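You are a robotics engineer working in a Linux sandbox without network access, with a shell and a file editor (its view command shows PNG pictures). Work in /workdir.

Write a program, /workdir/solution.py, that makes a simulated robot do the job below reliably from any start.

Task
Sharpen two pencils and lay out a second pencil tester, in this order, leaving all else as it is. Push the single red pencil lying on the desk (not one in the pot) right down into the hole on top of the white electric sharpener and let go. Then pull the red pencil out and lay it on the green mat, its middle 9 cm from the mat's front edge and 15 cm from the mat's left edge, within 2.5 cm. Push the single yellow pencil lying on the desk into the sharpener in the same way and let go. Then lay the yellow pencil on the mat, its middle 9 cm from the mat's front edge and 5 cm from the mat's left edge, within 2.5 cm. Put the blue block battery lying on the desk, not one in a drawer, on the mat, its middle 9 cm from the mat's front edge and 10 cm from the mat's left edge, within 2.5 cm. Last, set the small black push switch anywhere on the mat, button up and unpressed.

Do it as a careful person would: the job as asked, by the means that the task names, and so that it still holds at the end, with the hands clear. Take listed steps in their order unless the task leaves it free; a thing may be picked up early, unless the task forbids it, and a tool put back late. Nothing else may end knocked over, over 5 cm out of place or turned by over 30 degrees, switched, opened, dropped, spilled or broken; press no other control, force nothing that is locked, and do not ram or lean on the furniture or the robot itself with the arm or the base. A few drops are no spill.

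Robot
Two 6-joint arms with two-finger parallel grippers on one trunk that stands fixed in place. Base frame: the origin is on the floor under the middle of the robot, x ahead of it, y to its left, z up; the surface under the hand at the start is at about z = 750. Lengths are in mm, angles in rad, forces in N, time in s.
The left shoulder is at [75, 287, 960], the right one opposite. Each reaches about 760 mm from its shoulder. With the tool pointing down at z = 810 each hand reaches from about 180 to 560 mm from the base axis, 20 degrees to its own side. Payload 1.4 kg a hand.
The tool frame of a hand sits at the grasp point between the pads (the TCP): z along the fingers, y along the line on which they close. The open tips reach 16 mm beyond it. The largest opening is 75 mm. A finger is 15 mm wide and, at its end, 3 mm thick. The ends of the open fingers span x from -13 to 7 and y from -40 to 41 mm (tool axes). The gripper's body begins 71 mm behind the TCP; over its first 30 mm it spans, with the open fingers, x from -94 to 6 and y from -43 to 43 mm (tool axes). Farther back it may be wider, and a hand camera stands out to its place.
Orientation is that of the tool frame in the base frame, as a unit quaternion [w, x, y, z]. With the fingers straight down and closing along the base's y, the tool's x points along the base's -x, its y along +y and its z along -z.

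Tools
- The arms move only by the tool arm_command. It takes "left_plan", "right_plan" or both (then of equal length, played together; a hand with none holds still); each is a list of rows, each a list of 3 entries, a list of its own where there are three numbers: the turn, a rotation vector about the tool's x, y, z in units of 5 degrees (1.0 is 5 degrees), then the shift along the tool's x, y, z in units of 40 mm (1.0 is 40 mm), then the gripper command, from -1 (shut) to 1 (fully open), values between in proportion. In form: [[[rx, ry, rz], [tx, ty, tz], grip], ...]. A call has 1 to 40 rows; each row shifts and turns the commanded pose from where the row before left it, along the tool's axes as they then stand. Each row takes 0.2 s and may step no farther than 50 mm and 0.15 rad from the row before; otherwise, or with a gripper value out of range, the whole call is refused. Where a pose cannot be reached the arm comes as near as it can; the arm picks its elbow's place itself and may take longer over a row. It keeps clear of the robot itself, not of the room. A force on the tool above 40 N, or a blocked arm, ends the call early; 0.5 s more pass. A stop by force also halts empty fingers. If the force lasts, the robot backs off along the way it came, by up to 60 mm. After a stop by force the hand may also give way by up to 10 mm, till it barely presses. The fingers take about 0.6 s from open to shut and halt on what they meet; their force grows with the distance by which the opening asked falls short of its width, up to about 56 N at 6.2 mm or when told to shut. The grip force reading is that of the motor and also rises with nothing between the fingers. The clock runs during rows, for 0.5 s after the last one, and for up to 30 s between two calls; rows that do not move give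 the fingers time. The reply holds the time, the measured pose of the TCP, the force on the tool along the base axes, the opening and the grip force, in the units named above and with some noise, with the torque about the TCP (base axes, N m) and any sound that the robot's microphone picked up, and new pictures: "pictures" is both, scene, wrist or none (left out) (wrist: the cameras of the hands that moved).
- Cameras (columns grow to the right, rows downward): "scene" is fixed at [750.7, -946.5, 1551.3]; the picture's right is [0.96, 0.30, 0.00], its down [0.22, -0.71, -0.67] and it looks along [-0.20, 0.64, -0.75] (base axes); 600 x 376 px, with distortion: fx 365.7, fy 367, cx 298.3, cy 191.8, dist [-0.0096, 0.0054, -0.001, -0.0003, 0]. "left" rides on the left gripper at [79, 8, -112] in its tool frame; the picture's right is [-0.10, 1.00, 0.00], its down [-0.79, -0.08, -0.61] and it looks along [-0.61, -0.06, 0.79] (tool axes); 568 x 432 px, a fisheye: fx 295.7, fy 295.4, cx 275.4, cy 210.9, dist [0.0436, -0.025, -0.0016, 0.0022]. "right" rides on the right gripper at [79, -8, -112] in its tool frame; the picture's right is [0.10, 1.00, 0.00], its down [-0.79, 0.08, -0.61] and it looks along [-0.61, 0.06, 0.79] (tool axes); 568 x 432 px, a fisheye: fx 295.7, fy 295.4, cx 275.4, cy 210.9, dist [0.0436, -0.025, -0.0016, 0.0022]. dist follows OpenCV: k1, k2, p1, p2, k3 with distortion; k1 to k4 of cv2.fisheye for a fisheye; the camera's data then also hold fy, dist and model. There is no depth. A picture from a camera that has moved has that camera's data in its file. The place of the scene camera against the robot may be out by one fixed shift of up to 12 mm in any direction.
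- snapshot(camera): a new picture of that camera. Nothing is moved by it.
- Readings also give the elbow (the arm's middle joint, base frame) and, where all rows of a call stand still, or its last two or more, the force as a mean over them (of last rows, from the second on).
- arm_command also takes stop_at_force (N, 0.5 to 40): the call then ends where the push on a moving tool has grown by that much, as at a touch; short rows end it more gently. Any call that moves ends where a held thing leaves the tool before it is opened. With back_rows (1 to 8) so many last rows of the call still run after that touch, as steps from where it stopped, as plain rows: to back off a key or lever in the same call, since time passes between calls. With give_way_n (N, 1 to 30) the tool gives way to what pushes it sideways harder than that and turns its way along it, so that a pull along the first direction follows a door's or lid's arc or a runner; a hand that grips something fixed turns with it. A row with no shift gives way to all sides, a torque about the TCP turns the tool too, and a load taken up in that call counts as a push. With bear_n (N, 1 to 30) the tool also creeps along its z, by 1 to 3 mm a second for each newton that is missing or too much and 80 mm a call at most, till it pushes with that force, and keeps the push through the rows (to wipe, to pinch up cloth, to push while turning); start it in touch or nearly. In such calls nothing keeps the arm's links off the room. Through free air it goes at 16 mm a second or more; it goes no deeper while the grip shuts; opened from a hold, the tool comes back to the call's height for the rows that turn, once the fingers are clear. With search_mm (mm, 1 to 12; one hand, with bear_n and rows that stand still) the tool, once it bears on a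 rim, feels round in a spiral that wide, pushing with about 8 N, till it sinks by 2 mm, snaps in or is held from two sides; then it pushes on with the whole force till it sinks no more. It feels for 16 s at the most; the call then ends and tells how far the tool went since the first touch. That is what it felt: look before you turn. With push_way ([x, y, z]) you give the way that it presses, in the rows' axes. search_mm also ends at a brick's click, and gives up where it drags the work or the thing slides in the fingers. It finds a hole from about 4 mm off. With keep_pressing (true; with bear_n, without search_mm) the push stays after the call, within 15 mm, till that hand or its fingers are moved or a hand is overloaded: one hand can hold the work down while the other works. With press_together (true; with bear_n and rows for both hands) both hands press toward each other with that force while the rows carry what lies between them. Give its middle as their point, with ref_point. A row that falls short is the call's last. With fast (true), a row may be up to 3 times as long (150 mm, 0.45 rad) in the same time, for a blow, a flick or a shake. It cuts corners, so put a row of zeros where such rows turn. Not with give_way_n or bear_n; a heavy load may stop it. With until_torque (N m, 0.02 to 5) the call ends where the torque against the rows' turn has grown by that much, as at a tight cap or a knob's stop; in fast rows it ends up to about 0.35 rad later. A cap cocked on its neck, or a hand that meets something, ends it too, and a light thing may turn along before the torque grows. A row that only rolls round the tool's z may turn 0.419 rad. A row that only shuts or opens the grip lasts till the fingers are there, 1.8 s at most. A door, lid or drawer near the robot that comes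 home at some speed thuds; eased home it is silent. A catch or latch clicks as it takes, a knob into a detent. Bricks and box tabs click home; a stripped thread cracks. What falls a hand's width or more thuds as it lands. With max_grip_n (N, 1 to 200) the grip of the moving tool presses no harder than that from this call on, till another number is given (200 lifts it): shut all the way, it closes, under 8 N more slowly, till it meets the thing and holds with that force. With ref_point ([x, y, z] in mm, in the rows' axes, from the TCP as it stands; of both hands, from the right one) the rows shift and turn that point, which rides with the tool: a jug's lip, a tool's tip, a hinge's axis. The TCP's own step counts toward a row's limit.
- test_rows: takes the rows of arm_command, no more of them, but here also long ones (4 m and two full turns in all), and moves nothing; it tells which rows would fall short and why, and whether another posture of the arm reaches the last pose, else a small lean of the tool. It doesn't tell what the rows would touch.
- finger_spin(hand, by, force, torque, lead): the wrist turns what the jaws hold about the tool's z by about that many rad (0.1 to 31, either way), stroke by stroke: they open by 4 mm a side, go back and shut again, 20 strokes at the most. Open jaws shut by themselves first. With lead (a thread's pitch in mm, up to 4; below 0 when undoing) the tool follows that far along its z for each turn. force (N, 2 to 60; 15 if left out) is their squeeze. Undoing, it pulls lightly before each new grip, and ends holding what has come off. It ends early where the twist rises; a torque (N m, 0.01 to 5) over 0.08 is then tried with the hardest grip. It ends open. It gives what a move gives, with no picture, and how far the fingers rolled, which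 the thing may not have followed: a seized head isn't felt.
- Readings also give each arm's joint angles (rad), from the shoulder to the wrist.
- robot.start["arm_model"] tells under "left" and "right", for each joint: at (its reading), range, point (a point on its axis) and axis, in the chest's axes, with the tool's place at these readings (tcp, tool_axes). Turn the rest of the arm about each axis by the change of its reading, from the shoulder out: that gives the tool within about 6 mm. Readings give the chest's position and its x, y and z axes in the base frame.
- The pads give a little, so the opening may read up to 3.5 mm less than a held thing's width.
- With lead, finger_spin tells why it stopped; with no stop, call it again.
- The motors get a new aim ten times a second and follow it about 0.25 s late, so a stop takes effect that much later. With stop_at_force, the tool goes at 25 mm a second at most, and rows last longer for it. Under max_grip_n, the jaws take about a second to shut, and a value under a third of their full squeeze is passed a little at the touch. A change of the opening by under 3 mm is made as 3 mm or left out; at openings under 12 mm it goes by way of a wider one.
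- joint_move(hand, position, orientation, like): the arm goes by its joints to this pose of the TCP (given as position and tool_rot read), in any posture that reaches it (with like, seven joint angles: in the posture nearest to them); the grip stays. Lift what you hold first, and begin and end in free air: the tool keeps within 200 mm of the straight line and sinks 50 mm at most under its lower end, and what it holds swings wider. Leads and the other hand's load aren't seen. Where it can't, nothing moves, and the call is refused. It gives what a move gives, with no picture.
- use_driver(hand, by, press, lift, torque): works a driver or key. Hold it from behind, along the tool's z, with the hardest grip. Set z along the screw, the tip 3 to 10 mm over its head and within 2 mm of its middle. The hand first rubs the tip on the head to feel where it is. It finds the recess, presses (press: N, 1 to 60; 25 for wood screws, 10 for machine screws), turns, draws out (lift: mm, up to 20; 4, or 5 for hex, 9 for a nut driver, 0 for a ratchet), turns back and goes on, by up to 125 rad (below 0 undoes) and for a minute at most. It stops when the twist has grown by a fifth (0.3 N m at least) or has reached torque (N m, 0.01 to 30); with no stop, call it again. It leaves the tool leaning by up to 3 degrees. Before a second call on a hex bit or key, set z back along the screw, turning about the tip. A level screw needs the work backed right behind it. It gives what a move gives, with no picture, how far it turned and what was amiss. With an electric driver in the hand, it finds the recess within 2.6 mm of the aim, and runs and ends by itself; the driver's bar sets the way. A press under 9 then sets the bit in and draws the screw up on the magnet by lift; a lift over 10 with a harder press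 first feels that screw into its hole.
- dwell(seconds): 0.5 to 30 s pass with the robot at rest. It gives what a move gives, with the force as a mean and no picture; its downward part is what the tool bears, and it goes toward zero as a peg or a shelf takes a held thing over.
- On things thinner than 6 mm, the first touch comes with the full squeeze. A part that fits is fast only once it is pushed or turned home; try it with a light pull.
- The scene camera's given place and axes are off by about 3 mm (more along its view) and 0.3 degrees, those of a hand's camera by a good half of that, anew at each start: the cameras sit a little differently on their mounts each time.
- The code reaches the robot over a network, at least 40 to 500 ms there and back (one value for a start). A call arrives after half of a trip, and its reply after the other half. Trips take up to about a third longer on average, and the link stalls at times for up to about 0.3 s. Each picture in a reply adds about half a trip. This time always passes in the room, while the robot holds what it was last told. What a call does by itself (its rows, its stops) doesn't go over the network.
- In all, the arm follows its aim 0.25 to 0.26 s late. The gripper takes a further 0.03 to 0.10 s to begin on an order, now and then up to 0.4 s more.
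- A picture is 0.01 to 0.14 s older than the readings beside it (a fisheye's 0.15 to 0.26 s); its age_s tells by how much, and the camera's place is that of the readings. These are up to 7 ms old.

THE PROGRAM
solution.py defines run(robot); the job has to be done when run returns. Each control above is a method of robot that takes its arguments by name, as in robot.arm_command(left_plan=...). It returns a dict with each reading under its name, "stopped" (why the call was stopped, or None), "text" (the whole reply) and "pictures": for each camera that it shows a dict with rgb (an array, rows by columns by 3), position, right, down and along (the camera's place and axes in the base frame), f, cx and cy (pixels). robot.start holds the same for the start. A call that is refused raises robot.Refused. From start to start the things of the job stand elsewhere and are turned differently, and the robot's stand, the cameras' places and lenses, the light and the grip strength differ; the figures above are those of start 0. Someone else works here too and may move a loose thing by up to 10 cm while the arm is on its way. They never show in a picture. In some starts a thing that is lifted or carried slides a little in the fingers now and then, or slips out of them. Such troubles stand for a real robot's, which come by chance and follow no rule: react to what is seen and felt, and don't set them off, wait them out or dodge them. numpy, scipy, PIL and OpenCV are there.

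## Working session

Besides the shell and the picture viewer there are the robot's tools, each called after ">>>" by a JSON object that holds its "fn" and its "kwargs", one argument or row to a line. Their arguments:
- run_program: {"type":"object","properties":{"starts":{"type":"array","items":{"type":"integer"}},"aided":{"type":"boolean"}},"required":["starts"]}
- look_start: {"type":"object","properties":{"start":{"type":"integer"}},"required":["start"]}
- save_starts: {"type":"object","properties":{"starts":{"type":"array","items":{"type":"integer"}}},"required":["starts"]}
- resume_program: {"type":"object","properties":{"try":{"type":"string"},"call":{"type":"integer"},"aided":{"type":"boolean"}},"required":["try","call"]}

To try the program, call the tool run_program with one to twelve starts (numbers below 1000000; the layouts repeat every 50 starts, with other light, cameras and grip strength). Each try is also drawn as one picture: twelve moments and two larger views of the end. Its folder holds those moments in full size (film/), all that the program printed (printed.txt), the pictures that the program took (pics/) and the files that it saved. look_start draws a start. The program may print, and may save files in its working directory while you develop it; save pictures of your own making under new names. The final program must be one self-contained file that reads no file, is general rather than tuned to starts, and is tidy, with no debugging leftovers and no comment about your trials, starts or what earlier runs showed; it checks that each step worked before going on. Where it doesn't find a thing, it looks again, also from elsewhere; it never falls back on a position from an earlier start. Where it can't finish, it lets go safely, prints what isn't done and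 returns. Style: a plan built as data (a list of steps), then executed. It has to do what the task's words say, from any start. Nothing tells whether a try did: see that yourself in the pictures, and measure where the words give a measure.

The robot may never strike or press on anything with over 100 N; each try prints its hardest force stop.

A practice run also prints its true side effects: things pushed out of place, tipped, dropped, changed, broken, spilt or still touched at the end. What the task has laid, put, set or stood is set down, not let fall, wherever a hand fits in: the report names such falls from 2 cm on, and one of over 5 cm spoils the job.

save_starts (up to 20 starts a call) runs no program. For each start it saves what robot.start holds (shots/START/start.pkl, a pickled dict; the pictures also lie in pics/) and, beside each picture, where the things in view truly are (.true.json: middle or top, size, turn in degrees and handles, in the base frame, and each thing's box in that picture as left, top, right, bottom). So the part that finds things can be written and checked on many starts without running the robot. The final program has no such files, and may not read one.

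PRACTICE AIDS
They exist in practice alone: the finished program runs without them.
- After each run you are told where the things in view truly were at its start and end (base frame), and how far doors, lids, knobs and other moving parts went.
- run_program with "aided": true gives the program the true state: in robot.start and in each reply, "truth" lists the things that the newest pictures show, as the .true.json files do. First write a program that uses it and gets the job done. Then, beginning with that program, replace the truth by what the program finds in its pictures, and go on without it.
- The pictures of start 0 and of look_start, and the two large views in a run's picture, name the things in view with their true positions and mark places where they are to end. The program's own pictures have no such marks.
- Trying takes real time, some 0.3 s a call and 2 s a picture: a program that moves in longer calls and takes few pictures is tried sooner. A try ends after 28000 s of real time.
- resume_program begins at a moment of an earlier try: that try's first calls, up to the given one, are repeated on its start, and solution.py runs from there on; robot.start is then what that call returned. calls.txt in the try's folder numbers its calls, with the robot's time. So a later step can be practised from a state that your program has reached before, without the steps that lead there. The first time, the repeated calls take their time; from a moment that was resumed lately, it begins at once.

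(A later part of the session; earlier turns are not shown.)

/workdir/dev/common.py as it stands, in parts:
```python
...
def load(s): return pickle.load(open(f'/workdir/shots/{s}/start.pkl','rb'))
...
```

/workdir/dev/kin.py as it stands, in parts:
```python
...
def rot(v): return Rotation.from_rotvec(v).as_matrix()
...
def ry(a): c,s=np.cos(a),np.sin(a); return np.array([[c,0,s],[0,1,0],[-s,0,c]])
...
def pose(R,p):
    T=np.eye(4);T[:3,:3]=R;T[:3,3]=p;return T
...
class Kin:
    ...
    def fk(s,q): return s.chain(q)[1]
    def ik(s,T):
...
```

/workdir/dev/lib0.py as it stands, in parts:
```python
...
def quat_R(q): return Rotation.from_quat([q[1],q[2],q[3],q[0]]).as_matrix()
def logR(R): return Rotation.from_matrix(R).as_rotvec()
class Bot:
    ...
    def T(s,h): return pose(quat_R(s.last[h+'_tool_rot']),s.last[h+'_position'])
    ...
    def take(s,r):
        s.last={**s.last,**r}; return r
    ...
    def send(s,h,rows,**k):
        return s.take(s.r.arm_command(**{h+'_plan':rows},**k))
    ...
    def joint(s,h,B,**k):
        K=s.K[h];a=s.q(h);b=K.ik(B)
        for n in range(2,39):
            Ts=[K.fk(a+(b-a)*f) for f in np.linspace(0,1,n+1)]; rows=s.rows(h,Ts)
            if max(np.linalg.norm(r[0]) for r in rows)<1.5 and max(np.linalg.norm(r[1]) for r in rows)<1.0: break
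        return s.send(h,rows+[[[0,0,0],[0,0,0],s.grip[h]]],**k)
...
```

View /workdir/dev/m.png

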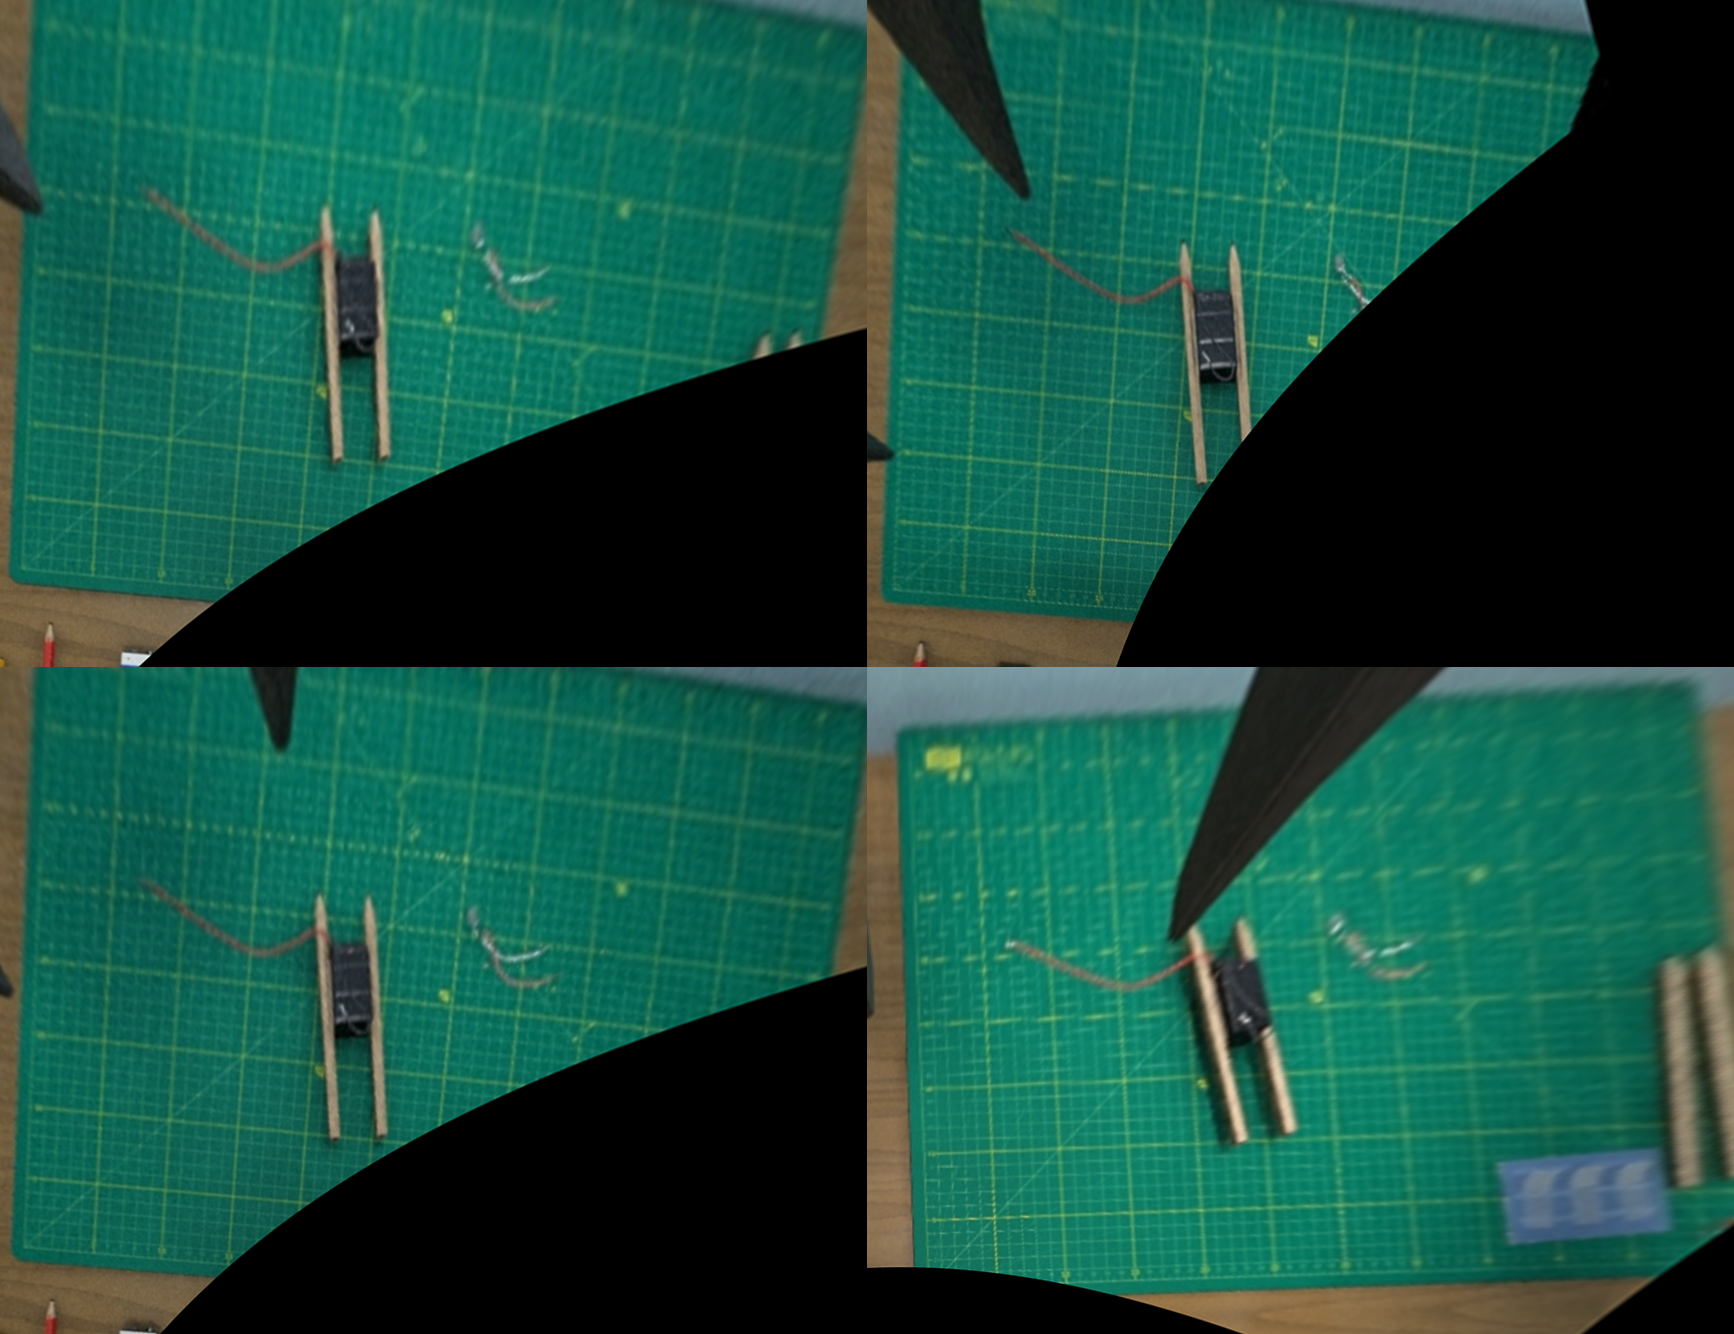

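```bash
cd /workdir && cat > dev/vis0.py <<'E'
import cv2, numpy as np
from scipy.optimize import least_squares
from scipy import ndimage
class View:
    def __init__(s,pic):
        s.pic=pic; s.rgb=pic['rgb']; s.fish=pic['model']=='fisheye'
        s.K=np.array([[pic['f'],0,pic['cx']],[0,pic['fy'],pic['cy']],[0,0,1.]]); s.dist=np.array(pic['dist'],float)
        u,_,vt=np.linalg.svd(np.array([pic['right'],pic['down'],pic['along']],float).T)
        s.T=pose(u@vt,pic['position']); s.given=s.T.copy()
        s.hsv=cv2.cvtColor(cv2.GaussianBlur(s.rgb,(0,0),0.8).astype(np.float32)/255,cv2.COLOR_RGB2HSV)
    def rays(s,px):
        px=np.asarray(px,float).reshape(-1,2)
        if s.fish:
            d=(px-s.K[:2,2])/np.diag(s.K)[:2]; r=np.hypot(*d.T)+1e-9; t=r.copy()
            for _ in range(5): t=r/np.polyval([*s.dist[::-1],1],t*t)
            return np.c_[d*(np.sin(t)/r)[:,None],np.cos(t)]
        d=np.c_[cv2.undistortPoints(px[:,None],s.K,s.dist)[:,0],np.ones(len(px))]
        return d/np.linalg.norm(d,axis=1)[:,None]
    def project(s,X): return project(s.pic,X,s.T[:3,:3],s.T[:3,3])
def matmask(v):
    h,sa,va=np.moveaxis(v.hsv,2,0)
    g=((h>95)&(h<185)&(sa>0.45)&(va>0.14)).astype(np.uint8)
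    g=cv2.morphologyEx(g,cv2.MORPH_CLOSE,np.ones((3,3),np.uint8))
    return cv2.morphologyEx(g,cv2.MORPH_OPEN,np.ones((5,5),np.uint8))
def at(im,p): return ndimage.map_coordinates(im,[p[...,1],p[...,0]],order=1,mode='nearest')
def features(v):
    g=matmask(v); rgb=v.rgb.astype(np.float32); R,G,B=np.moveaxis(rgb,2,0)
    cs=[c[:,0] for c in cv2.findContours(g,cv2.RETR_EXTERNAL,cv2.CHAIN_APPROX_NONE)[0] if cv2.contourArea(c)>300]
    if not cs: return None
    p=np.vstack(cs).astype(float)[::2]
    sm=cv2.GaussianBlur(g.astype(np.float32),(0,0),2.5); gy,gx=np.gradient(sm)
    n=-np.c_[at(gx,p),at(gy,p)]; n/=np.linalg.norm(n,axis=1)[:,None]+1e-9
    H,W=g.shape; h,sa,va=np.moveaxis(v.hsv,2,0)
    wood=((h>12)&(h<55)&(sa>0.15)&(va>0.17)).astype(np.float32)
    ok=np.all([at(wood,p+n*k)>.9 for k in(4,6,8)],0)&(p[:,0]>4)&(p[:,0]<W-5)&(p[:,1]>4)&(p[:,1]<H-5)
    p,n=p[ok],n[ok]
    t=np.arange(-4,4.01,.5); prof=at(cv2.GaussianBlur(G-R,(0,0),.6),p[:,None]+n[:,None]*t[:,None])
    f=(prof-prof[:,-1:])/(prof[:,:3].mean(1)[:,None]-prof[:,-1:]+1e-6)
    p=p+n*(np.clip(f,0,1).sum(1)*.5-4.25)[:,None]
    F=(R-B)/(cv2.GaussianBlur(G,(0,0),3)+10)
    d=lambda o:ndimage.gaussian_filter(F,1.3,order=o)
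    xx,yy,xy=d((0,2)),d((2,0)),d((1,1))
    lam=-(xx+yy)/2+np.hypot((xx-yy)/2,xy)
    a,b=[cv2.GaussianBlur(m,(0,0),2.5) for m in((yy-xx)*lam,-2*xy*lam)]
    ang=np.arctan2(b,a)/2; nx,ny=np.cos(ang),np.sin(ang)
    off=(d((0,1))*nx+d((1,0))*ny)/(lam+1e-9)
    inner=cv2.erode(g,np.ones((9,9),np.uint8))>0
    ok=inner&(abs(off)<.55)&(lam>0.008)
    y,x=np.nonzero(ok); k=np.argsort(-lam[y,x])[:3000]; y,x=y[k],x[k]
    m=np.c_[nx[y,x],ny[y,x]]
    return p,n,np.c_[x,y]+m*off[y,x][:,None],m
GRID=np.array([10.,-10.])
def localise(v,M,grid=GRID,sig=(10,.07)):
    f=features(v)
    if f is None: return None
    p,n,q,m=f
    T0=np.linalg.inv(M)@v.T
    def lines(p,n):
        r=v.rays(p); c=np.cross(r,v.rays(p+n@[[0,1],[-1,0]])); return r,c/np.linalg.norm(c,axis=1)[:,None]
    er,en=lines(p,n); gr,gn=lines(q,m)
    cam=lambda x:(rot(x[3:])@T0[:3,:3],T0[:3,3]+x[:3])
    def ground(r,R,t):
        d=r@R.T; return t[:2]+d[:,:2]*(t[2]/np.maximum(-d[:,2],.05))[:,None]
    def gap(r,R,t,axis,val):
        d=r@R.T; o=val-t[axis]
        return (d[np.arange(len(d)),axis]*t[2]+d[:,2]*o)/np.hypot(t[2],o)*v.K[0,0]
    x=np.zeros(6)
    for stage,scale in enumerate((8,3,3,1.5,1,.7)):
        R,t=cam(x)
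        ea=(abs(en@R[0])>abs(en@R[1])); ea=np.where(ea,0,1); E=ground(er,R,t)[np.arange(len(er)),ea]
        ev=np.where(ea==0,np.where(E>225,450,0),np.where(E<-300,-600,0))
        eok=(abs(E-ev)<(70 if stage<1 else 20))&(abs((en@R.T)[np.arange(len(er)),1-ea])<.25)
        ga=np.where(abs(gn@R[0])>abs(gn@R[1]),0,1); Gp=ground(gr,R,t)[np.arange(len(gr)),ga]
        gv=np.round((Gp-grid[ga])/50)*50+grid[ga]
        gok=abs((gn@R.T)[np.arange(len(gr)),1-ga])<(.25 if stage<1 else .12)
        soft=lambda r,s:np.sign(r)*np.sqrt(np.log1p((r/s)**2))
        def res(x):
            R,t=cam(x)
            e=soft(gap(er[eok],R,t,ea[eok],ev[eok]),scale)*.5
            if stage<2: g=soft((gn[gok]@R.T)[np.arange(gok.sum()),1-ga[gok]],.05)*.5
            else: g=soft(gap(gr[gok],R,t,ga[gok],gv[gok]),scale)*.5
            return np.r_[e,g,x[:3]/sig[0],x[3:]/sig[1]]
        sol=least_squares(res,x,x_scale=[10,10,10,.03,.03,.03],max_nfev=15); x=sol.x
    R,t=cam(x)
    e=gap(er[eok],R,t,ea[eok],ev[eok]); g=gap(gr[gok],R,t,ga[gok],gv[gok])
    v.T=M@pose(R,t)
    cov=np.linalg.inv(sol.jac.T@sol.jac)
    return dict(x=x,ne=[(abs(e[ea[eok]==a])<1.5).sum() for a in(0,1)],ng=[(abs(g[ga[gok]==a])<1).sum() for a in(0,1)],frac=(abs(g)<1).mean(),sd=np.sqrt(np.diag(cov)),
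       off=[np.median((ground(gr,R,t)[np.arange(len(gr)),ga]-gv)[gok&(ga==a)]) for a in(0,1)],eoff=[np.median((ground(er,R,t)[np.arange(len(er)),ea]-ev)[eok&(ea==a)&(ev==0)]) for a in(0,1)],f=f)
E
cat > dev/t1.py <<'E'
import sys,time,warnings; sys.path.insert(0,'/workdir/dev'); warnings.simplefilter('ignore')
from common import *; from kin import *
exec(open('/workdir/dev/vis0.py').read())
np.set_printoptions(suppress=True,linewidth=200,precision=1)
L=pickle.load(open('runs/004_start0/log.pkl','rb'));M=pose(np.eye(3),[441,0,753]);ims=[];out=[]
for i,l in enumerate(L):
    v=View(l['pic']);t=time.time();r=localise(v,M)
    print(i,l['cam'][0],r['x'][:3],np.degrees(r['x'][3:]),np.array(r['ne']),np.array(r['ng']),'%.2f'%r['frac'],r['sd'][:3],np.array(r['off']),np.array(r['eoff']),'%.1fs'%(time.time()-t))
    out.append((l['cam'],l['read'],v.given,v.T))
    im=v.rgb.copy()
    for p in r['f'][0]: im[int(round(p[1])),int(round(p[0]))]=(255,0,0)
    for p in r['f'][2]: im[int(round(p[1])),int(round(p[0]))]=(255,255,255)
    for u in np.arange(10,450,50):
        for w in np.arange(10,600,50): cv2.circle(im,tuple(np.int32(v.project([441+u,-w,753])[0])),2,(255,0,255),-1)
    ims.append(im)
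pickle.dump(out,open('dev/cal0.pkl','wb'))
cv2.imwrite('dev/m.png',np.vstack([np.hstack([ims[j] for j in (3,7,10)]),np.hstack([ims[j] for j in (18,21,25)])])[:,:,::-1])
E
python3 dev/t1.py
```

```text
0 r [15.1 -9.4  0.7] [-0.5  1.3  4.2] [ 59 124] [1196 1019] 0.91 [0.3 0.3 0.3] [0. 0.] [-0.  -0.4] 0.2s
1 r [17.5  2.3 -0.6] [-2.7  3.1  4.4] [112  88] [1315 1147] 0.95 [0.3 0.5 0.2] [-0.  0.] [ 0.2 -0.2] 0.2s
2 r [17.   7.8  0.6] [-5.3  2.3  4.1] [85 84] [1016  990] 0.83 [0.6 0.8 0.5] [-0.  0.] [ 0.1 -0.3] 0.1s
3 r [  6.3 -10.5   7.6] [-3.2  4.5  4.3] [ 47 100] [1340 1108] 0.99 [0.3 0.4 0.4] [0. 0.] [-0.3 -0.4] 0.2s
4 r [11.7 -8.3 -2.9] [ 0.7 -0.5  3.6] [ 19 116] [950 833] 0.77 [0.3 0.3 0.3] [-0.  0.] [ 0.1 -0.4] 0.1s
5 r [15.8 -7.   7.2] [-4.5  3.7  3.9] [109  68] [1181  828] 0.84 [0.2 0.3 0.4] [0.1 0. ] [-0.2 -0.7] 0.2s
6 r [ 9.  -8.6  1.7] [-1.3  1.   4.6] [41 80] [1215  913] 0.95 [0.3 0.5 0.5] [0.  0.1] [-0.5 -0.8] 0.2s
7 r [ 13.6 -10.8   4.2] [-1.6  2.8  4.5] [ 76 107] [1353 1183] 0.99 [0.3 0.3 0.3] [0. 0.] [-0.  -0.5] 0.2s
8 r [16.1 -6.2  8.1] [-5.2  3.4  4. ] [ 56 109] [740 592] 0.83 [0.3 0.8 0.7] [0.1 0.1] [-0.3 -0.3] 0.1s
9 r [-6.5  0.5  1.7] [0.5 2.4 4.8] [145  24] [1374 1276] 0.99 [0.4 0.4 0.4] [-0.  0.] [ 0.3 -0.5] 0.1s
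10 r [  9.5 -13.    6.8] [-2.2  3.8  4.4] [ 48 118] [1355 1163] 0.99 [0.3 0.3 0.4] [0. 0.] [-0.2 -0.4] 0.1s
11 r [ -4.1 -12.5  -3.2] [-3.   2.9  4.6] [121  88] [1242 1132] 0.99 [0.2 0.3 0.3] [0. 0.] [-0.1 -0.3] 0.2s
12 r [15.  -8.1  4.6] [-4.2  1.9  4. ] [ 85 120] [868 843] 0.74 [0.3 0.4 0.5] [0. 0.] [-0.1 -0.3] 0.1s
13 r [  1.2 -12.8  -4.9] [-2.6  0.7  4.3] [27 75] [1452 1011] 0.98 [0.2 0.3 0.3] [0. 0.] [-0.4 -0.4] 0.1s
14 r [ 0.6 -9.3 -4.3] [-0.3 -0.8  3.7] [119 131] [1329 1185] 0.99 [0.2 0.2 0.3] [0. 0.] [-0.2 -0.6] 0.1s
15 r [-4.1 -7.9 -5.3] [-2.2  2.8  4.6] [ 93 123] [957 912] 0.89 [0.4 0.4 0.4] [-0. -0.] [0. 0.] 0.1s
16 l [-0.8 -2.1  3.6] [ 1.  -2.3 -1.4] [70 60] [757 663] 0.97 [0.6 0.5 0.8] [-0. -0.] [0.  0.6] 0.1s
17 l [-6.2  0.3 -4.8] [ 0.7 -2.4 -1.8] [ 62 120] [1011  966] 0.97 [0.5 0.4 0.6] [-0.1 -0. ] [0.  0.2] 0.1s
18 l [ 1.8 -5.5 -1.6] [ 0.5 -1.3 -1.9] [ 67 101] [1224 1292] 0.99 [0.3 0.2 0.3] [-0. -0.] [0.3 0.2] 0.1s
19 l [-2.6 -2.9  4.3] [ 1.4 -1.9 -1.4] [ 90 115] [1155 1142] 0.98 [0.3 0.2 0.4] [-0. -0.] [0.3 0.2] 0.1s
20 l [-0.9 -0.4 -5.4] [ 0.9 -2.7 -1.2] [ 30 134] [1109 1054] 0.95 [0.3 0.3 0.4] [-0.  -0.1] [0.8 0.1] 0.2s
21 l [-0.8  2.4 -4.5] [ 1.  -1.8 -1.7] [ 70 138] [1108 1202] 0.97 [0.3 0.2 0.3] [-0. -0.] [0.3 0. ] 0.1s
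22 l [ 2.3 -5.5  1.2] [ 0.3 -2.1 -1.9] [ 78 113] [1049 1091] 0.85 [0.3 0.2 0.3] [-0. -0.] [0.5 0.7] 0.2s
23 l [-4.4 -0.2 -4.5] [ 1.5 -0.8 -1.6] [16 72] [1154  827] 0.92 [0.3 0.4 0.6] [0. 0.] [-0.8 -0.2] 0.1s
24 l [-8.2 -1.5 -5. ] [ 0.9 -2.5 -1.3] [ 48 105] [1066 1004] 0.94 [0.4 0.3 0.5] [-0. -0.] [0.  0.2] 0.2s
25 l [-2.4  1.  -6.1] [ 1.1 -2.2 -1.4] [167  99] [1111 1022] 0.96 [0.3 0.3 0.4] [0. 0.] [-0.1 -0.1] 0.2s
26 l [-1.4  3.  -3.5] [ 1.6 -1.9 -1.2] [110  93] [946 875] 0.91 [0.3 0.3 0.4] [ 0. -0.] [-0.6  0.1] 0.2s
27 l [-1.3 -3.4  2.6] [ 1.5 -1.7 -1.3] [121 131] [1435 1203] 1.00 [0.3 0.2 0.3] [-0.  0.] [ 0.3 -0.2] 0.2s
28 l [-0.6 -1.9 -4.3] [ 0.7 -2.4 -1.8] [ 93 111] [965 895] 0.95 [0.4 0.4 0.6] [-0.1 -0. ] [-0.1  0.1] 0.2s
29 l [43.3  0.7 -3.1] [ 1.5 -1.6 -1.6] [ 0 82] [675 545] 0.95 [0.6 0.6 1.2] [-0. -0.] [nan 0.1] 0.2s
30 l [-3.9  3.3 -3.4] [ 1.6 -1.3 -1.4] [15 94] [903 986] 0.93 [0.4 0.4 0.5] [-0. -0.] [-0.3 -0. ] 0.2s
31 l [ 0.8 -0.3 -3.5] [ 0.8 -2.  -1.7] [ 96 100] [894 891] 0.94 [0.4 0.4 0.6] [-0. -0.] [-0.1  0. ] 0.1s
```

View /workdir/dev/m.png

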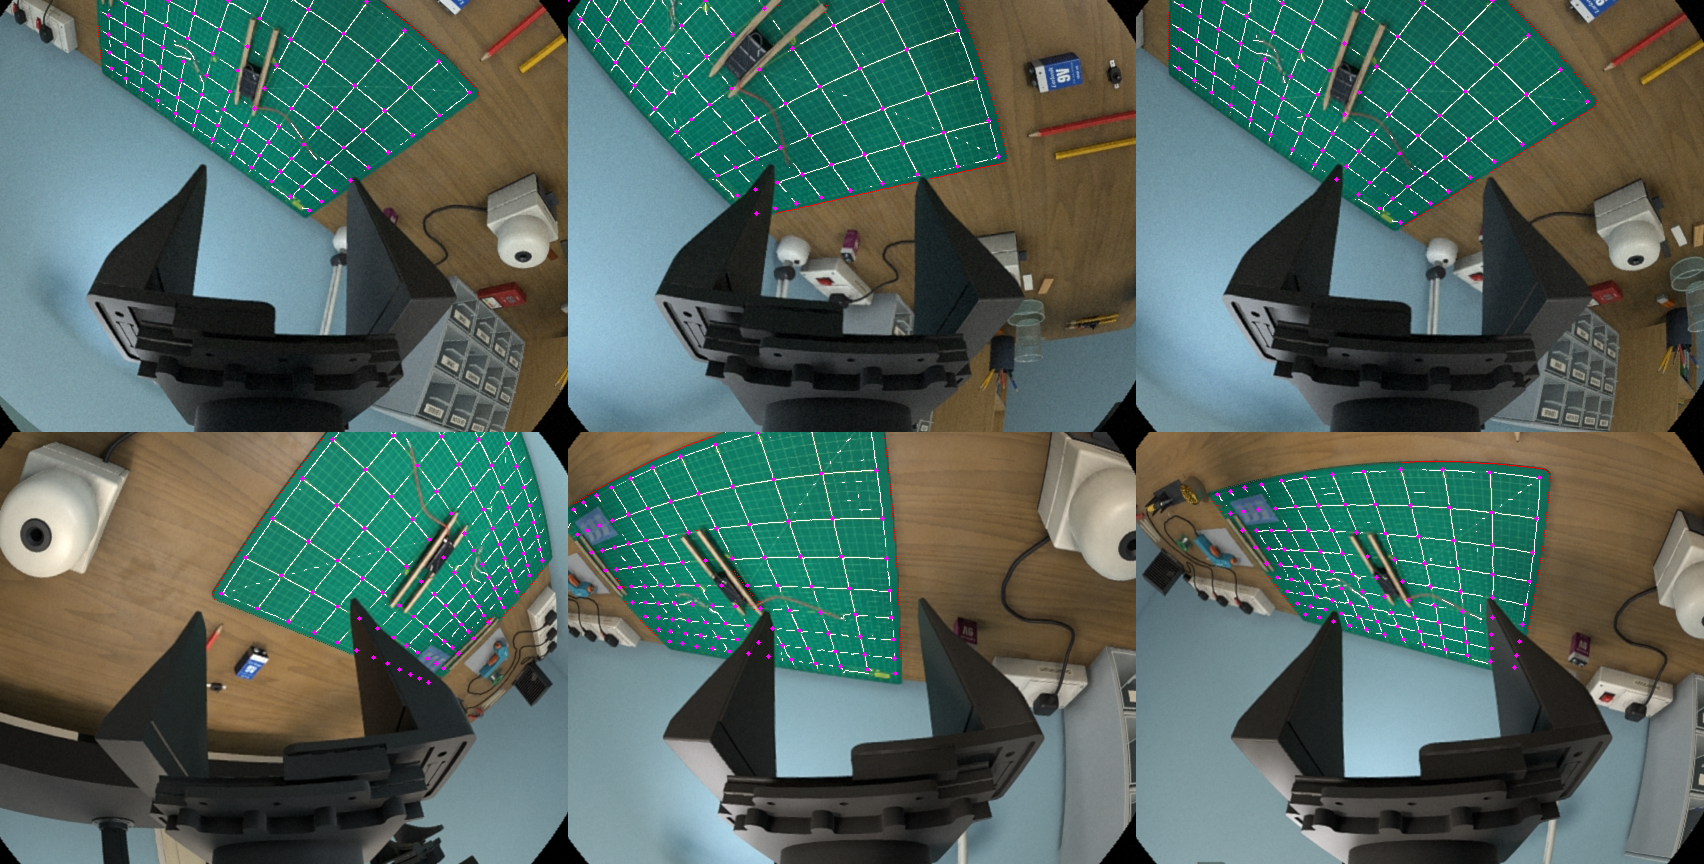

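```bash
cd /workdir && cat > dev/t2.py <<'E'
import sys,time,warnings; sys.path.insert(0,'/workdir/dev'); warnings.simplefilter('ignore')
from common import *; from kin import *
from scipy.optimize import least_squares
exec(open('/workdir/dev/lib0.py').read())
np.set_printoptions(suppress=True,linewidth=200,precision=2)
d=load(0);C=pickle.load(open('dev/cal0.pkl','rb'))
for h in('right','left'):
    K=Kin(d,h);D=[c for i,c in enumerate(C) if c[0]==h and i!=29]
    rows=[]
    for _,r,G,T in D:
        Tr=pose(quat_R(r[h+'_tool_rot']),r[h+'_position']);X=np.linalg.inv(Tr)@G
        Tt=T@np.linalg.inv(X);q=K.ik(Tr);dq=K.ik(Tt)-q
        print(h[0],np.degrees(q).round(),np.degrees(dq),(Tt-Tr)[:3,3].round(1),X[:3,3].round(1))
        rows.append((q,X,T))
    def res(x,n):
        o=[]
        for q,X,T in rows:
            dq=x[:6].copy()
            Xm=X@pose(rot(x[9:12]),x[6:9])
            P=pose(rot(x[15:18]*(n>1)),x[12:15]*(n>1))@K.fk(q+dq)@Xm
            o.append(np.r_[P[:3,3]-T[:3,3],logR(P[:3,:3]@T[:3,:3].T)*300])
        return np.r_[np.ravel(o),x[6:9]/2,x[9:12]/.004,x[12:15]/5,x[15:18]/.02]
    for n in(1,2):
        s=least_squares(res,np.zeros(18),args=(n,));print(np.degrees(s.x[:6]),s.x[6:9],np.degrees(s.x[9:12]),s.x[12:15],np.degrees(s.x[15:]),'rms',s.fun[:-12].reshape(-1,6).std(0))
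E
python3 dev/t2.py
```

```text
r [ 19.  46.  49.  72.  74. -43.] [-1.05  4.82 -8.62  6.69 -0.98 -5.42] [ 5.3 -7.5 -1. ] [  79.3   -7.4 -112.5]
r [ 30.  19.  96.  38. 106. -85.] [-1.07  2.22 -2.99  3.34 -1.62 -5.52] [ 6.  -1.7 -4.9] [  79.3   -7.6 -112.3]
r [ 48.  21.  96.  27. 121. -86.] [-1.06  1.98 -2.25  2.68 -1.49 -6.04] [ 7.8  0.1 -6.9] [  79.4   -7.3 -112.8]
r [ 35.  28.  66.  66. 121.  11.] [-0.63  2.7  -3.87  3.99 -1.51 -5.43] [ 0.4 -5.  -2.6] [  79.4   -8.  -112.4]
r [  5.  51.  45.  72.  50. -40.] [ -0.72   5.69 -10.32   7.67  -1.43  -5.49] [ 4.3 -4.5 -0.9] [  79.3   -7.7 -112.9]
r [ 40.  14. 113.  21. 123. -34.] [-1.44  1.89 -2.19  2.75 -1.72 -6.09] [ 6.6 -6.4 -3.8] [  79.7   -7.7 -112.6]
r [  7.  -1. 103.  48.  73. -27.] [-0.51  2.09 -2.39  3.09 -1.45 -5.27] [ 1.  -2.3 -2.1] [  79.6   -7.9 -112.8]
r [ 22.  34.  70.  53.  94. -29.] [-1.05  2.93 -4.85  4.8  -1.53 -5.4 ] [ 3.5 -7.  -1.8] [  79.3   -8.  -112.5]
r [ 50.  26.  83.  41. 126. -25.] [-1.24  2.15 -2.92  3.44 -1.77 -6.1 ] [ 7.2 -6.  -3.9] [  79.5   -7.6 -112.5]
r [  9.  28.  67.  77.  88. 104.] [-0.14  2.54 -4.12  4.12 -1.5  -4.75] [-5.5  3.1  0.3] [  78.6   -8.  -112.2]
r [ 27.  34.  61.  64. 106.  -3.] [-1.01  3.11 -5.11  4.9  -1.55 -5.36] [ 1.6 -7.9 -1.6] [  79.8   -7.9 -112.3]
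r [ 27.   4. 106.  38. 104.  58.] [-0.81  1.64 -1.5   2.55 -1.64 -5.53] [-4.1 -5.5 -7.6] [  79.    -8.3 -112.5]
r [ 32.  13. 113.   8. 101. -46.] [-1.42  1.8  -2.39  3.4  -1.98 -5.81] [ 6.3 -6.6 -5.4] [  79.4   -7.8 -112.6]
r [ 14.   5. 114.  16.  73.  28.] [-0.67  1.7  -1.63  2.85 -1.65 -5.54] [-2.1 -4.7 -8.2] [  79.    -8.3 -113. ]
r [ -1.  20. 102.  31.  49.  33.] [-0.39  1.75 -2.19  3.1  -1.5  -5.19] [-1.7 -2.4 -3. ] [  79.    -8.1 -113. ]
r [ 32.  34.  70.  54.  98. 103.] [-0.9   2.34 -3.58  4.1  -1.47 -5.39] [-3.6 -5.8 -6.3] [  79.    -8.1 -112.3]
[-0.8   1.94 -2.75  3.47 -1.52 -5.46] [-0.92 -0.88 -0.02] [0.17 0.02 0.05] [0. 0. 0.] [0. 0. 0.] rms [2.12 2.06 2.25 0.79 0.47 1.  ]
[-2.15  0.22  0.27  2.32 -1.89 -5.17] [-1.36  1.01 -2.9 ] [ 0.13 -0.    0.05] [ 6.64 -6.09 -2.81] [-0.43 -0.23  1.44] rms [0.57 0.92 0.53 0.66 0.46 0.78]
l [ 30.  -5. 116.  28.  75. -72.] [ 0.8  -1.1   1.38 -1.29  1.06 -1.84] [-1.7 -1.3  1.8] [  78.8    9.3 -112.4]
l [10. 39. 58. 73. 54. 48.] [ 0.49 -1.49  2.39 -2.12  0.86 -1.8 ] [-2.6 -0.7 -2.1] [  78.5    6.6 -112.7]
l [  29.   52.   40.   76.   77. -106.] [ 0.37 -0.73  2.4  -2.18  0.74 -1.77] [ 1.5 -2.8 -3.6] [  79.3    8.7 -113.7]
l [ 40.  16. 111.   5.  92. -91.] [ 0.56 -0.66  1.27 -1.2   0.88 -2.29] [-2.5 -1.   2. ] [  79.5    8.7 -111.9]
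l [23. 47. 47. 54. 55. 20.] [ 0.62 -1.51  2.93 -2.53  1.3  -1.82] [-0.6 -1.6 -2.6] [  77.6    7.7 -112.6]
l [29. 53. 42. 63. 83. 30.] [ 0.39 -1.28  2.7  -2.26  1.16 -1.89] [ 0.6  0.8 -1.9] [  77.8    7.6 -112.8]
l [  17.   53.   45.   71.   58. -100.] [ 0.51 -1.31  2.86 -2.52  0.6  -1.78] [ 0.7 -3.6 -1.2] [  79.3    8.9 -113.3]
l [ 49.  37.  57.  68. 116.  88.] [ 0.71  0.08  0.34 -0.46  1.19 -1.46] [-2.1 -1.7 -1.6] [  77.7    7.  -112.6]
l [ 8. 37. 79. 45. 44. 70.] [ 0.46 -1.29  2.23 -2.11  0.91 -1.68] [-4.2 -1.4 -2.6] [  78.7    6.5 -112.8]
l [38. 30. 75. 44. 81. 40.] [ 0.74 -0.76  1.71 -1.76  1.54 -1.78] [-1.1 -0.4 -2.9] [  77.7    7.4 -112.6]
l [ 42.  16. 108.  13.  97.  19.] [ 0.76 -0.58  1.44 -1.49  1.48 -2.06] [-1.9  1.2 -1.3] [  77.3    8.  -112.3]
l [ 47.  39.  78.  15.  98. -91.] [ 0.36 -0.22  1.11 -1.32  0.82 -2.39] [-0.9 -1.3  0.2] [  79.7    8.8 -112.3]
l [34. 31. 60. 65. 73. -1.] [ 1.07 -1.11  2.28 -2.27  1.47 -1.55] [-1.1 -3.3 -2.7] [  77.8    8.6 -112.8]
l [ 36.  16.  97.  31. 104.  41.] [ 0.71 -0.91  1.55 -1.22  1.26 -1.87] [-3.1  1.3 -0.6] [  77.2    7.2 -112.1]
l [38. 36. 53. 71. 85.  0.] [ 0.72 -0.93  2.07 -2.05  1.38 -1.6 ] [ 0.8 -1.5 -2. ] [  77.8    8.5 -113. ]
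[ 0.5  -0.63  1.34 -1.34  0.94 -2.05] [-0.71 -0.86  0.11] [-0.2   0.1   0.08] [0. 0. 0.] [0. 0. 0.] rms [0.85 1.18 1.45 1.19 0.84 0.71]
[-0.42  0.32  1.24 -1.84  0.35 -2.31] [-0.35 -1.47  1.01] [-0.2   0.09  0.08] [1.55 1.96 3.04] [ 0.2  -0.48 -0.32] rms [0.69 0.7  0.87 0.52 0.56 0.53]
```

```bash
cd /workdir && cat > dev/exp2.py <<'E'
def run(robot):
    np.set_printoptions(suppress=True,linewidth=200,precision=2)
    b=Bot(robot); h='left'; K=b.K[h]
    qc=b.q(h).copy(); qc=K.ik(b.T(h))
    def go(q,still=0,n=None):
        nonlocal qc
        if n is None: n=int(abs(q-qc).max()/0.06)+1
        Ts=[K.fk(qc+(q-qc)*f) for f in np.linspace(0,1,n+1)]; qc=q.copy()
        r=b.send(h,b.rows(h,Ts+Ts[-1:]*still))
        return np.degrees(K.ik(b.T(h))-qc)
    b.joint('right',pose(ry(np.pi),[240,-420,1000]))
    al=np.radians(15);az=np.radians(-60);u=np.array([np.cos(az),np.sin(az),0]);dn=np.array([0,0,-1.])
    z=np.cos(al)*u+np.sin(al)*dn;x=(np.cos(al)*dn-np.sin(al)*u)
    q0=K.ik(pose(np.c_[x,np.cross(z,x),z],[490,50,990]));print(np.degrees(q0))
    print('arrive',go(q0))
    for i in range(3):
        b.take(robot.dwell(seconds=2)); print('dwell',np.degrees(K.ik(b.T(h))-qc))
    print('still',go(q0,5))
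    s=0
    for st in [.3]*8+[-.3]*14+[.3]*3+[3,-3,-3,3]:
        s+=st; e=go(q0+np.radians(s)); print('%5.1f'%s,'q',e+s,'err',e,b.last[h+'_wrist_force'])
E
cat dev/kin.py dev/lib0.py dev/exp2.py > solution.py
```

```text
(no output)
```

>>> {"fn": "run_program", "kwargs": {
  "starts": [5],
  "aided": true
}}

```text
start 5: the program crashed; ended at 37 s after 32 calls; force stops 0; side effects: none; picture: runs/005_start5/film.png
truly, at the start (base frame, mm): blunt pencil middle [318.0, -58.0, 753.0], turned 0.0 degrees; sharpener hole top [490.0, 170.0, 810.0], turned -90.0 degrees; craft mat middle [666.0, -300.0, 751.0], turned -90.0 degrees; blunt pencil middle [346.0, 4.0, 753.0], turned 180.0 degrees; block battery middle [374.0, -100.0, 759.0], turned -90.0 degrees; push switch middle [240.0, -236.0, 753.0], turned -1.0 degrees; electric pencil sharpener middle [490.0, 170.0, 798.0], turned -90.0 degrees; shavings drawer middle [475.0, 170.0, 764.0], slid to 0.0 (shut 0.0, open 48.0); beech block middle [403.0, 311.0, 754.0], turned -103.0 degrees; acrylic bar middle [437.0, 294.0, 752.0], turned -88.0 degrees; release card middle [501.0, -480.0, 753.0], turned -87.0 degrees; glued pencil middle [627.0, -218.0, 762.0], turned 9.0 degrees; glued pencil middle [631.0, -252.0, 762.0], turned 9.0 degrees; wire middle [636.0, -230.0, 772.0]; steel bar middle [471.0, 318.0, 752.0], turned -96.0 degrees; copper strip middle [505.0, 300.0, 751.0], turned -81.0 degrees
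truly, at the end (base frame, mm): blunt pencil middle [318.0, -58.0, 753.0], turned 0.0 degrees; sharpener hole top [490.0, 170.0, 810.0], turned -90.0 degrees; craft mat middle [666.0, -300.0, 751.0], turned -90.0 degrees; blunt pencil middle [346.0, 4.0, 753.0], turned 180.0 degrees; block battery middle [374.0, -100.0, 759.0], turned -90.0 degrees; push switch middle [240.0, -236.0, 753.0], turned -1.0 degrees; electric pencil sharpener middle [490.0, 170.0, 798.0], turned -90.0 degrees; shavings drawer middle [475.0, 170.0, 764.0], slid to 0.0 (shut 0.0, open 48.0); block battery middle [700.0, 85.0, 774.0], turned -105.0 degrees; sharpener cord middle [658.0, 177.0, 763.0]; copper strip middle [505.0, 300.0, 751.0], turned -81.0 degrees; acrylic bar middle [437.0, 294.0, 752.0], turned -88.0 degrees; brass wool tin middle [420.0, -625.0, 766.0], turned -90.0 degrees; release card middle [501.0, -480.0, 753.0], turned -87.0 degrees; steel bar middle [471.0, 318.0, 752.0], turned -96.0 degrees; wire middle [684.0, -146.0, 756.0]
truly, parts that move: shavings drawer slides from 0 (shut) to 48 (open) mm: 0 at the start, 0 to 0 on the way, 0 at the end
1.1]
  1.8 q [2.05 1.63 2.11 2.18 1.86 1.94] err [ 0.25 -0.17  0.31  0.38  0.06  0.14] [1.1, -0.4, -1.7]
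  1.5 q [1.78 1.61 1.91 2.1  1.71 1.52] err [0.28 0.11 0.41 0.6  0.21 0.02] [1.2, -1.2, -1.0]
  1.2 q [1.5  1.62 1.66 1.7  1.78 1.61] err [0.3  0.42 0.46 0.5  0.58 0.41] [-1.4, -1.0, -1.6]
  0.9 q [1.13 1.59 1.41 1.08 0.93 1.09] err [0.23 0.69 0.51 0.18 0.03 0.19] [3.9, -1.3, -1.9]
  0.6 q [0.95 1.25 0.87 0.99 1.06 0.82] err [0.35 0.65 0.27 0.39 0.46 0.22] [1.7, -0.9, -0.6]
  0.3 q [0.61 0.96 0.67 1.14 0.88 0.5 ] err [0.31 0.66 0.37 0.84 0.58 0.2 ] [-0.6, -0.6, -1.0]
 -0.0 q [0.25 0.57 0.46 0.49 0.26 0.27] err [0.25 0.57 0.46 0.49 0.26 0.27] [-0.9, -0.7, -3.2]
 -0.3 q [-0.14  0.31  0.05  0.39  0.01 -0.16] err [0.16 0.61 0.35 0.69 0.31 0.14] [-0.2, -0.7, -2.5]
 -0.6 q [-0.38 -0.07 -0.04 -0.51 -0.07 -0.28] err [0.22 0.53 0.56 0.09 0.53 0.32] [2.4, -0.9, -1.1]
 -0.9 q [-0.79 -0.22 -0.42 -0.54 -0.73 -0.83] err [0.11 0.68 0.48 0.36 0.17 0.07] [0.3, -0.1, -2.3]
 -1.2 q [-0.94 -0.6  -0.77 -1.01 -0.63 -1.  ] err [0.26 0.6  0.43 0.19 0.57 0.2 ] [0.4, -0.5, 0.6]
 -1.5 q [-1.37 -0.73 -1.19 -0.86 -1.31 -1.58] err [ 0.13  0.77  0.31  0.64  0.19 -0.08] [-0.1, -0.1, -2.4]
 -1.8 q [-1.59 -1.21 -1.54 -1.28 -1.23 -1.64] err [0.21 0.59 0.26 0.52 0.57 0.16] [1.3, -1.0, -1.5]
 -1.5 q [-1.51 -1.14 -1.64 -0.86 -1.41 -1.68] err [-0.01  0.36 -0.14  0.64  0.09 -0.18] [-1.8, 0.3, -2.1]
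 -1.2 q [-1.4  -1.1  -1.6  -1.17 -1.47 -1.35] err [-0.2   0.1  -0.4   0.03 -0.27 -0.15] [3.6, -0.1, 2.4]
 -0.9 q [-1.28 -1.06 -1.59 -0.86 -1.27 -1.1 ] err [-0.38 -0.16 -0.69  0.04 -0.37 -0.2 ] [1.0, -0.6, 0.2]
Traceback (most recent call last):
  File "solution.py", line 95, in run
    s+=st; e=go(q0+np.radians(s)); print('%5.1f'%s,'q',e+s,'err',e,b.last[h+'_wrist_force'])
             ~~^^^^^^^^^^^^^^^^^^
  File "solution.py", line 83, in go
    r=b.send(h,b.rows(h,Ts+Ts[-1:]*still))
  File "solution.py", line 58, in send
    return s.take(s.r.arm_command(**{h+'_plan':rows},**k))
                  ~~~~~~~~~~~~~~~^^^^^^^^^^^^^^^^^^^^^^^^
Refused: row 1 steps farther than a row can; nothing moved
```

```bash
cd /workdir && head -18 runs/005_start5/printed.txt
```

```text
[ 18.77  13.53 117.67 -21.59  50.46 -12.78]
arrive [ 0.24  0.59 -0.4   0.65  0.32  0.14]
dwell [ 0.16  0.58 -0.39  0.67  0.25  0.11]
dwell [ 0.15  0.58 -0.37  0.65  0.24  0.1 ]
dwell [ 0.15  0.56 -0.35  0.65  0.24  0.11]
still [ 0.14  0.55 -0.34  0.65  0.23  0.1 ]
  0.3 q [ 0.33  0.56 -0.04  0.61  0.36  0.21] err [ 0.03  0.26 -0.34  0.31  0.06 -0.09] [1.8, 0.3, 0.5]
  0.6 q [0.51 0.56 0.13 0.75 0.5  0.38] err [-0.09 -0.04 -0.47  0.15 -0.1  -0.22] [2.2, -0.8, 1.4]
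  0.9 q [0.49 0.58 0.38 0.88 0.49 0.76] err [-0.41 -0.32 -0.52 -0.02 -0.41 -0.14] [-1.1, 0.8, 0.9]
  1.2 q [0.74 0.64 0.76 0.99 0.67 0.83] err [-0.46 -0.56 -0.44 -0.21 -0.53 -0.37] [0.1, 0.3, 2.9]
  1.5 q [1.07 1.07 1.04 1.23 0.87 1.22] err [-0.43 -0.43 -0.46 -0.27 -0.63 -0.28] [0.2, 0.7, 0.8]
  1.8 q [1.54 1.07 1.44 1.59 1.65 1.56] err [-0.26 -0.73 -0.36 -0.21 -0.15 -0.24] [0.9, 0.7, 2.1]
  2.1 q [1.75 1.47 2.09 1.93 1.69 1.82] err [-0.35 -0.63 -0.01 -0.17 -0.41 -0.28] [-2.8, 0.7, 0.4]
  2.4 q [2.19 1.69 2.3  2.15 2.3  2.26] err [-0.21 -0.71 -0.1  -0.25 -0.1  -0.14] [1.2, 1.4, 0.4]
  2.1 q [1.96 1.68 2.32 2.14 2.3  2.21] err [-0.14 -0.42  0.22  0.04  0.2   0.11] [-2.2, 0.1, -1.1]
  1.8 q [2.05 1.63 2.11 2.18 1.86 1.94] err [ 0.25 -0.17  0.31  0.38  0.06  0.14] [1.1, -0.4, -1.7]
  1.5 q [1.78 1.61 1.91 2.1  1.71 1.52] err [0.28 0.11 0.41 0.6  0.21 0.02] [1.2, -1.2, -1.0]
  1.2 q [1.5  1.62 1.66 1.7  1.78 1.61] err [0.3  0.42 0.46 0.5  0.58 0.41] [-1.4, -1.0, -1.6]
```

```bash
cd /workdir && cat > dev/beam.py <<'E'
import sys; sys.path.insert(0,'/workdir/dev')
from common import *
x0,x1,y,z0,z1=map(float,sys.argv[1:6])
ims=[]
for s in [0,6,17,27,34,39]:
    p=load(s)['pictures']['scene'];im=p['rgb'].copy()
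    im=np.uint8(255*(im/255.)**0.6)
    for z in(z0,z1):
        P=np.array([[x0,-y,z],[x1,-y,z],[x1,y,z],[x0,y,z],[x0,-y,z]])
        cv2.polylines(im,[np.int32(project(p,np.vstack([np.linspace(P[i],P[i+1],9) for i in range(4)]))*16)],False,(255,0,255) if z==z1 else (0,255,255),1,cv2.LINE_AA,4)
    ims.append(im)
cv2.imwrite('/workdir/dev/m.png',np.vstack([np.hstack(ims[i:i+3]) for i in (0,3)])[:,:,::-1])
E
python3 dev/beam.py -100 130 430 840 890
```

```text
(no output)
```

View /workdir/dev/m.png

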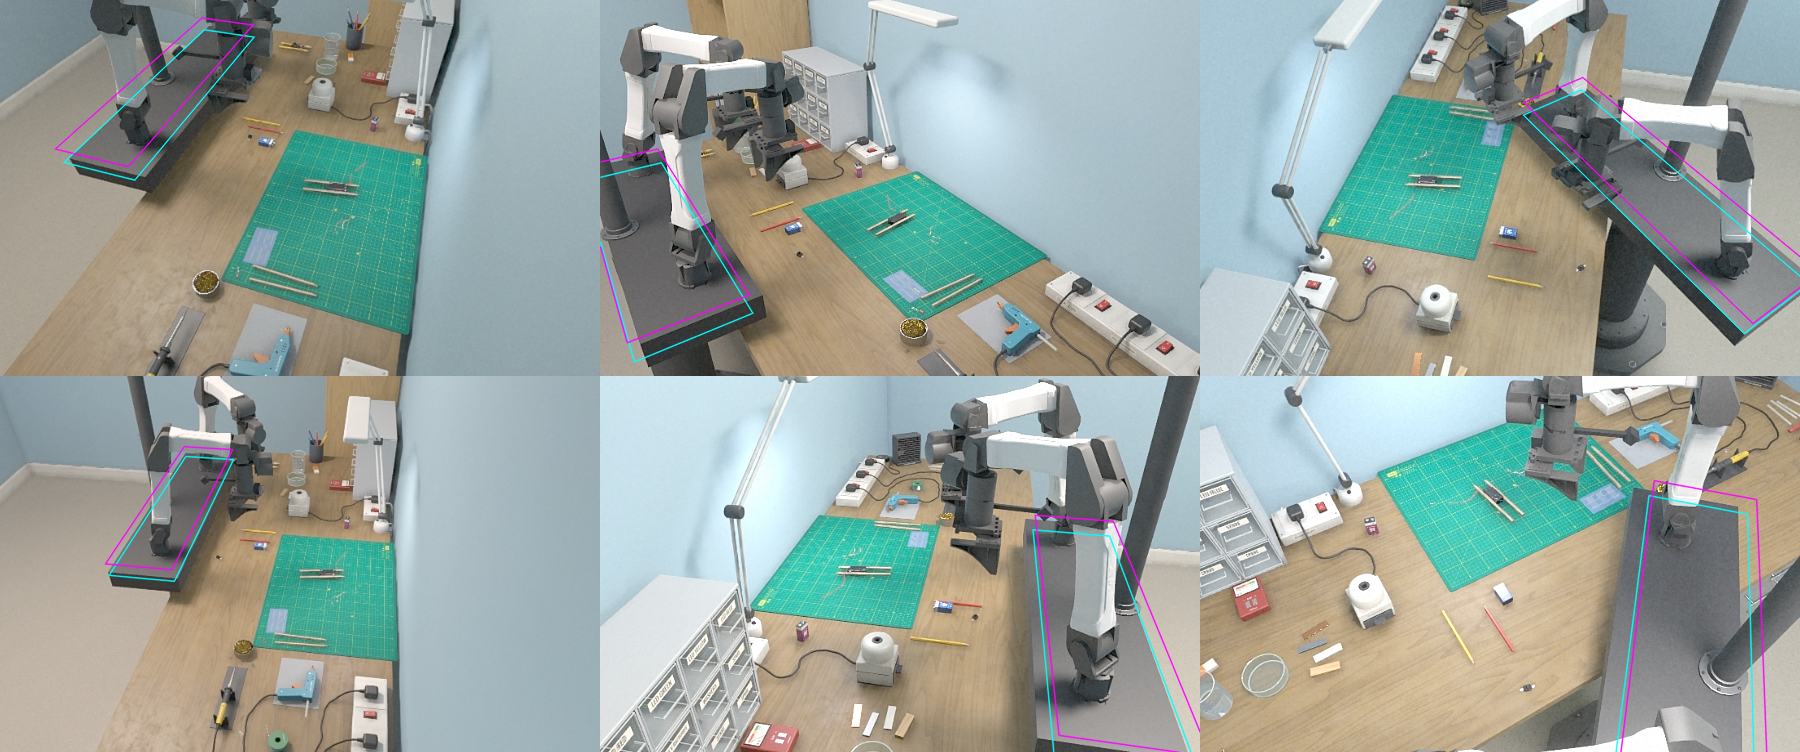

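```bash
cd /workdir && cat > dev/tri.py <<'E'
import sys; sys.path.insert(0,'/workdir/dev')
from common import *
from scipy.optimize import least_squares
def tri(obs):
    P={s:load(s)['pictures']['scene'] for s in obs}
    r=least_squares(lambda X:np.ravel([project(P[s],X)[0]-obs[s] for s in obs]),[100,0,850.]);print(r.x.round(),r.fun.round(1))
tri({0:(150,172),6:(163,295),27:(182,203),39:(433,113),34:(424,143)})
tri({0:(149,191),6:(164,316),27:(181,216)})
tri({0:(70,160),27:(109,197),39:(538,129)})
tri({6:(20,228),17:(470,172),39:(522,305),34:(523,232)})
E
python3 dev/tri.py; python3 dev/beam.py -80 160 440 790 845; python3 - <<'E'
import sys; sys.path.insert(0,'/workdir/dev')
from common import *
a=load(34)['pictures']['scene']['rgb'][20:220,300:500];b=load(39)['pictures']['scene']['rgb'][0:150,270:470];c=load(4)['pictures']['scene']['rgb'][30:230,70:270];d=load(46)['pictures']['scene']['rgb'][0:200,340:540]
ims=[cv2.resize(np.uint8(255*(cv2.copyMakeBorder(i,0,200-i.shape[0],0,0,0)/255.)**.5),None,fx=2.25,fy=2.25,interpolation=cv2.INTER_CUBIC) for i in(a,b,c,d)]
m=cv2.imread('/workdir/dev/m.png')
cv2.imwrite('/workdir/dev/m.png',np.vstack([m,np.hstack(ims)[:,:,::-1]]))
E
```

```text
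[ 166. -419.  863.] [-4.3  1.4  2.2 -0.3  2.4 -4.8  2.2 -0.2 -2.1  4.3]
[ 155. -425.  804.] [-1.2 -1.6  1.2  3.3  2.4 -3.6]
[ -75. -434.  856.] [-2.9  0.7  4.9 -0.3  1.1  0.8]
[-44.  22. 873.] [ 1.8 -1.4  0.2  3.5  5.1 -2.6 -2.7  2.1]
```

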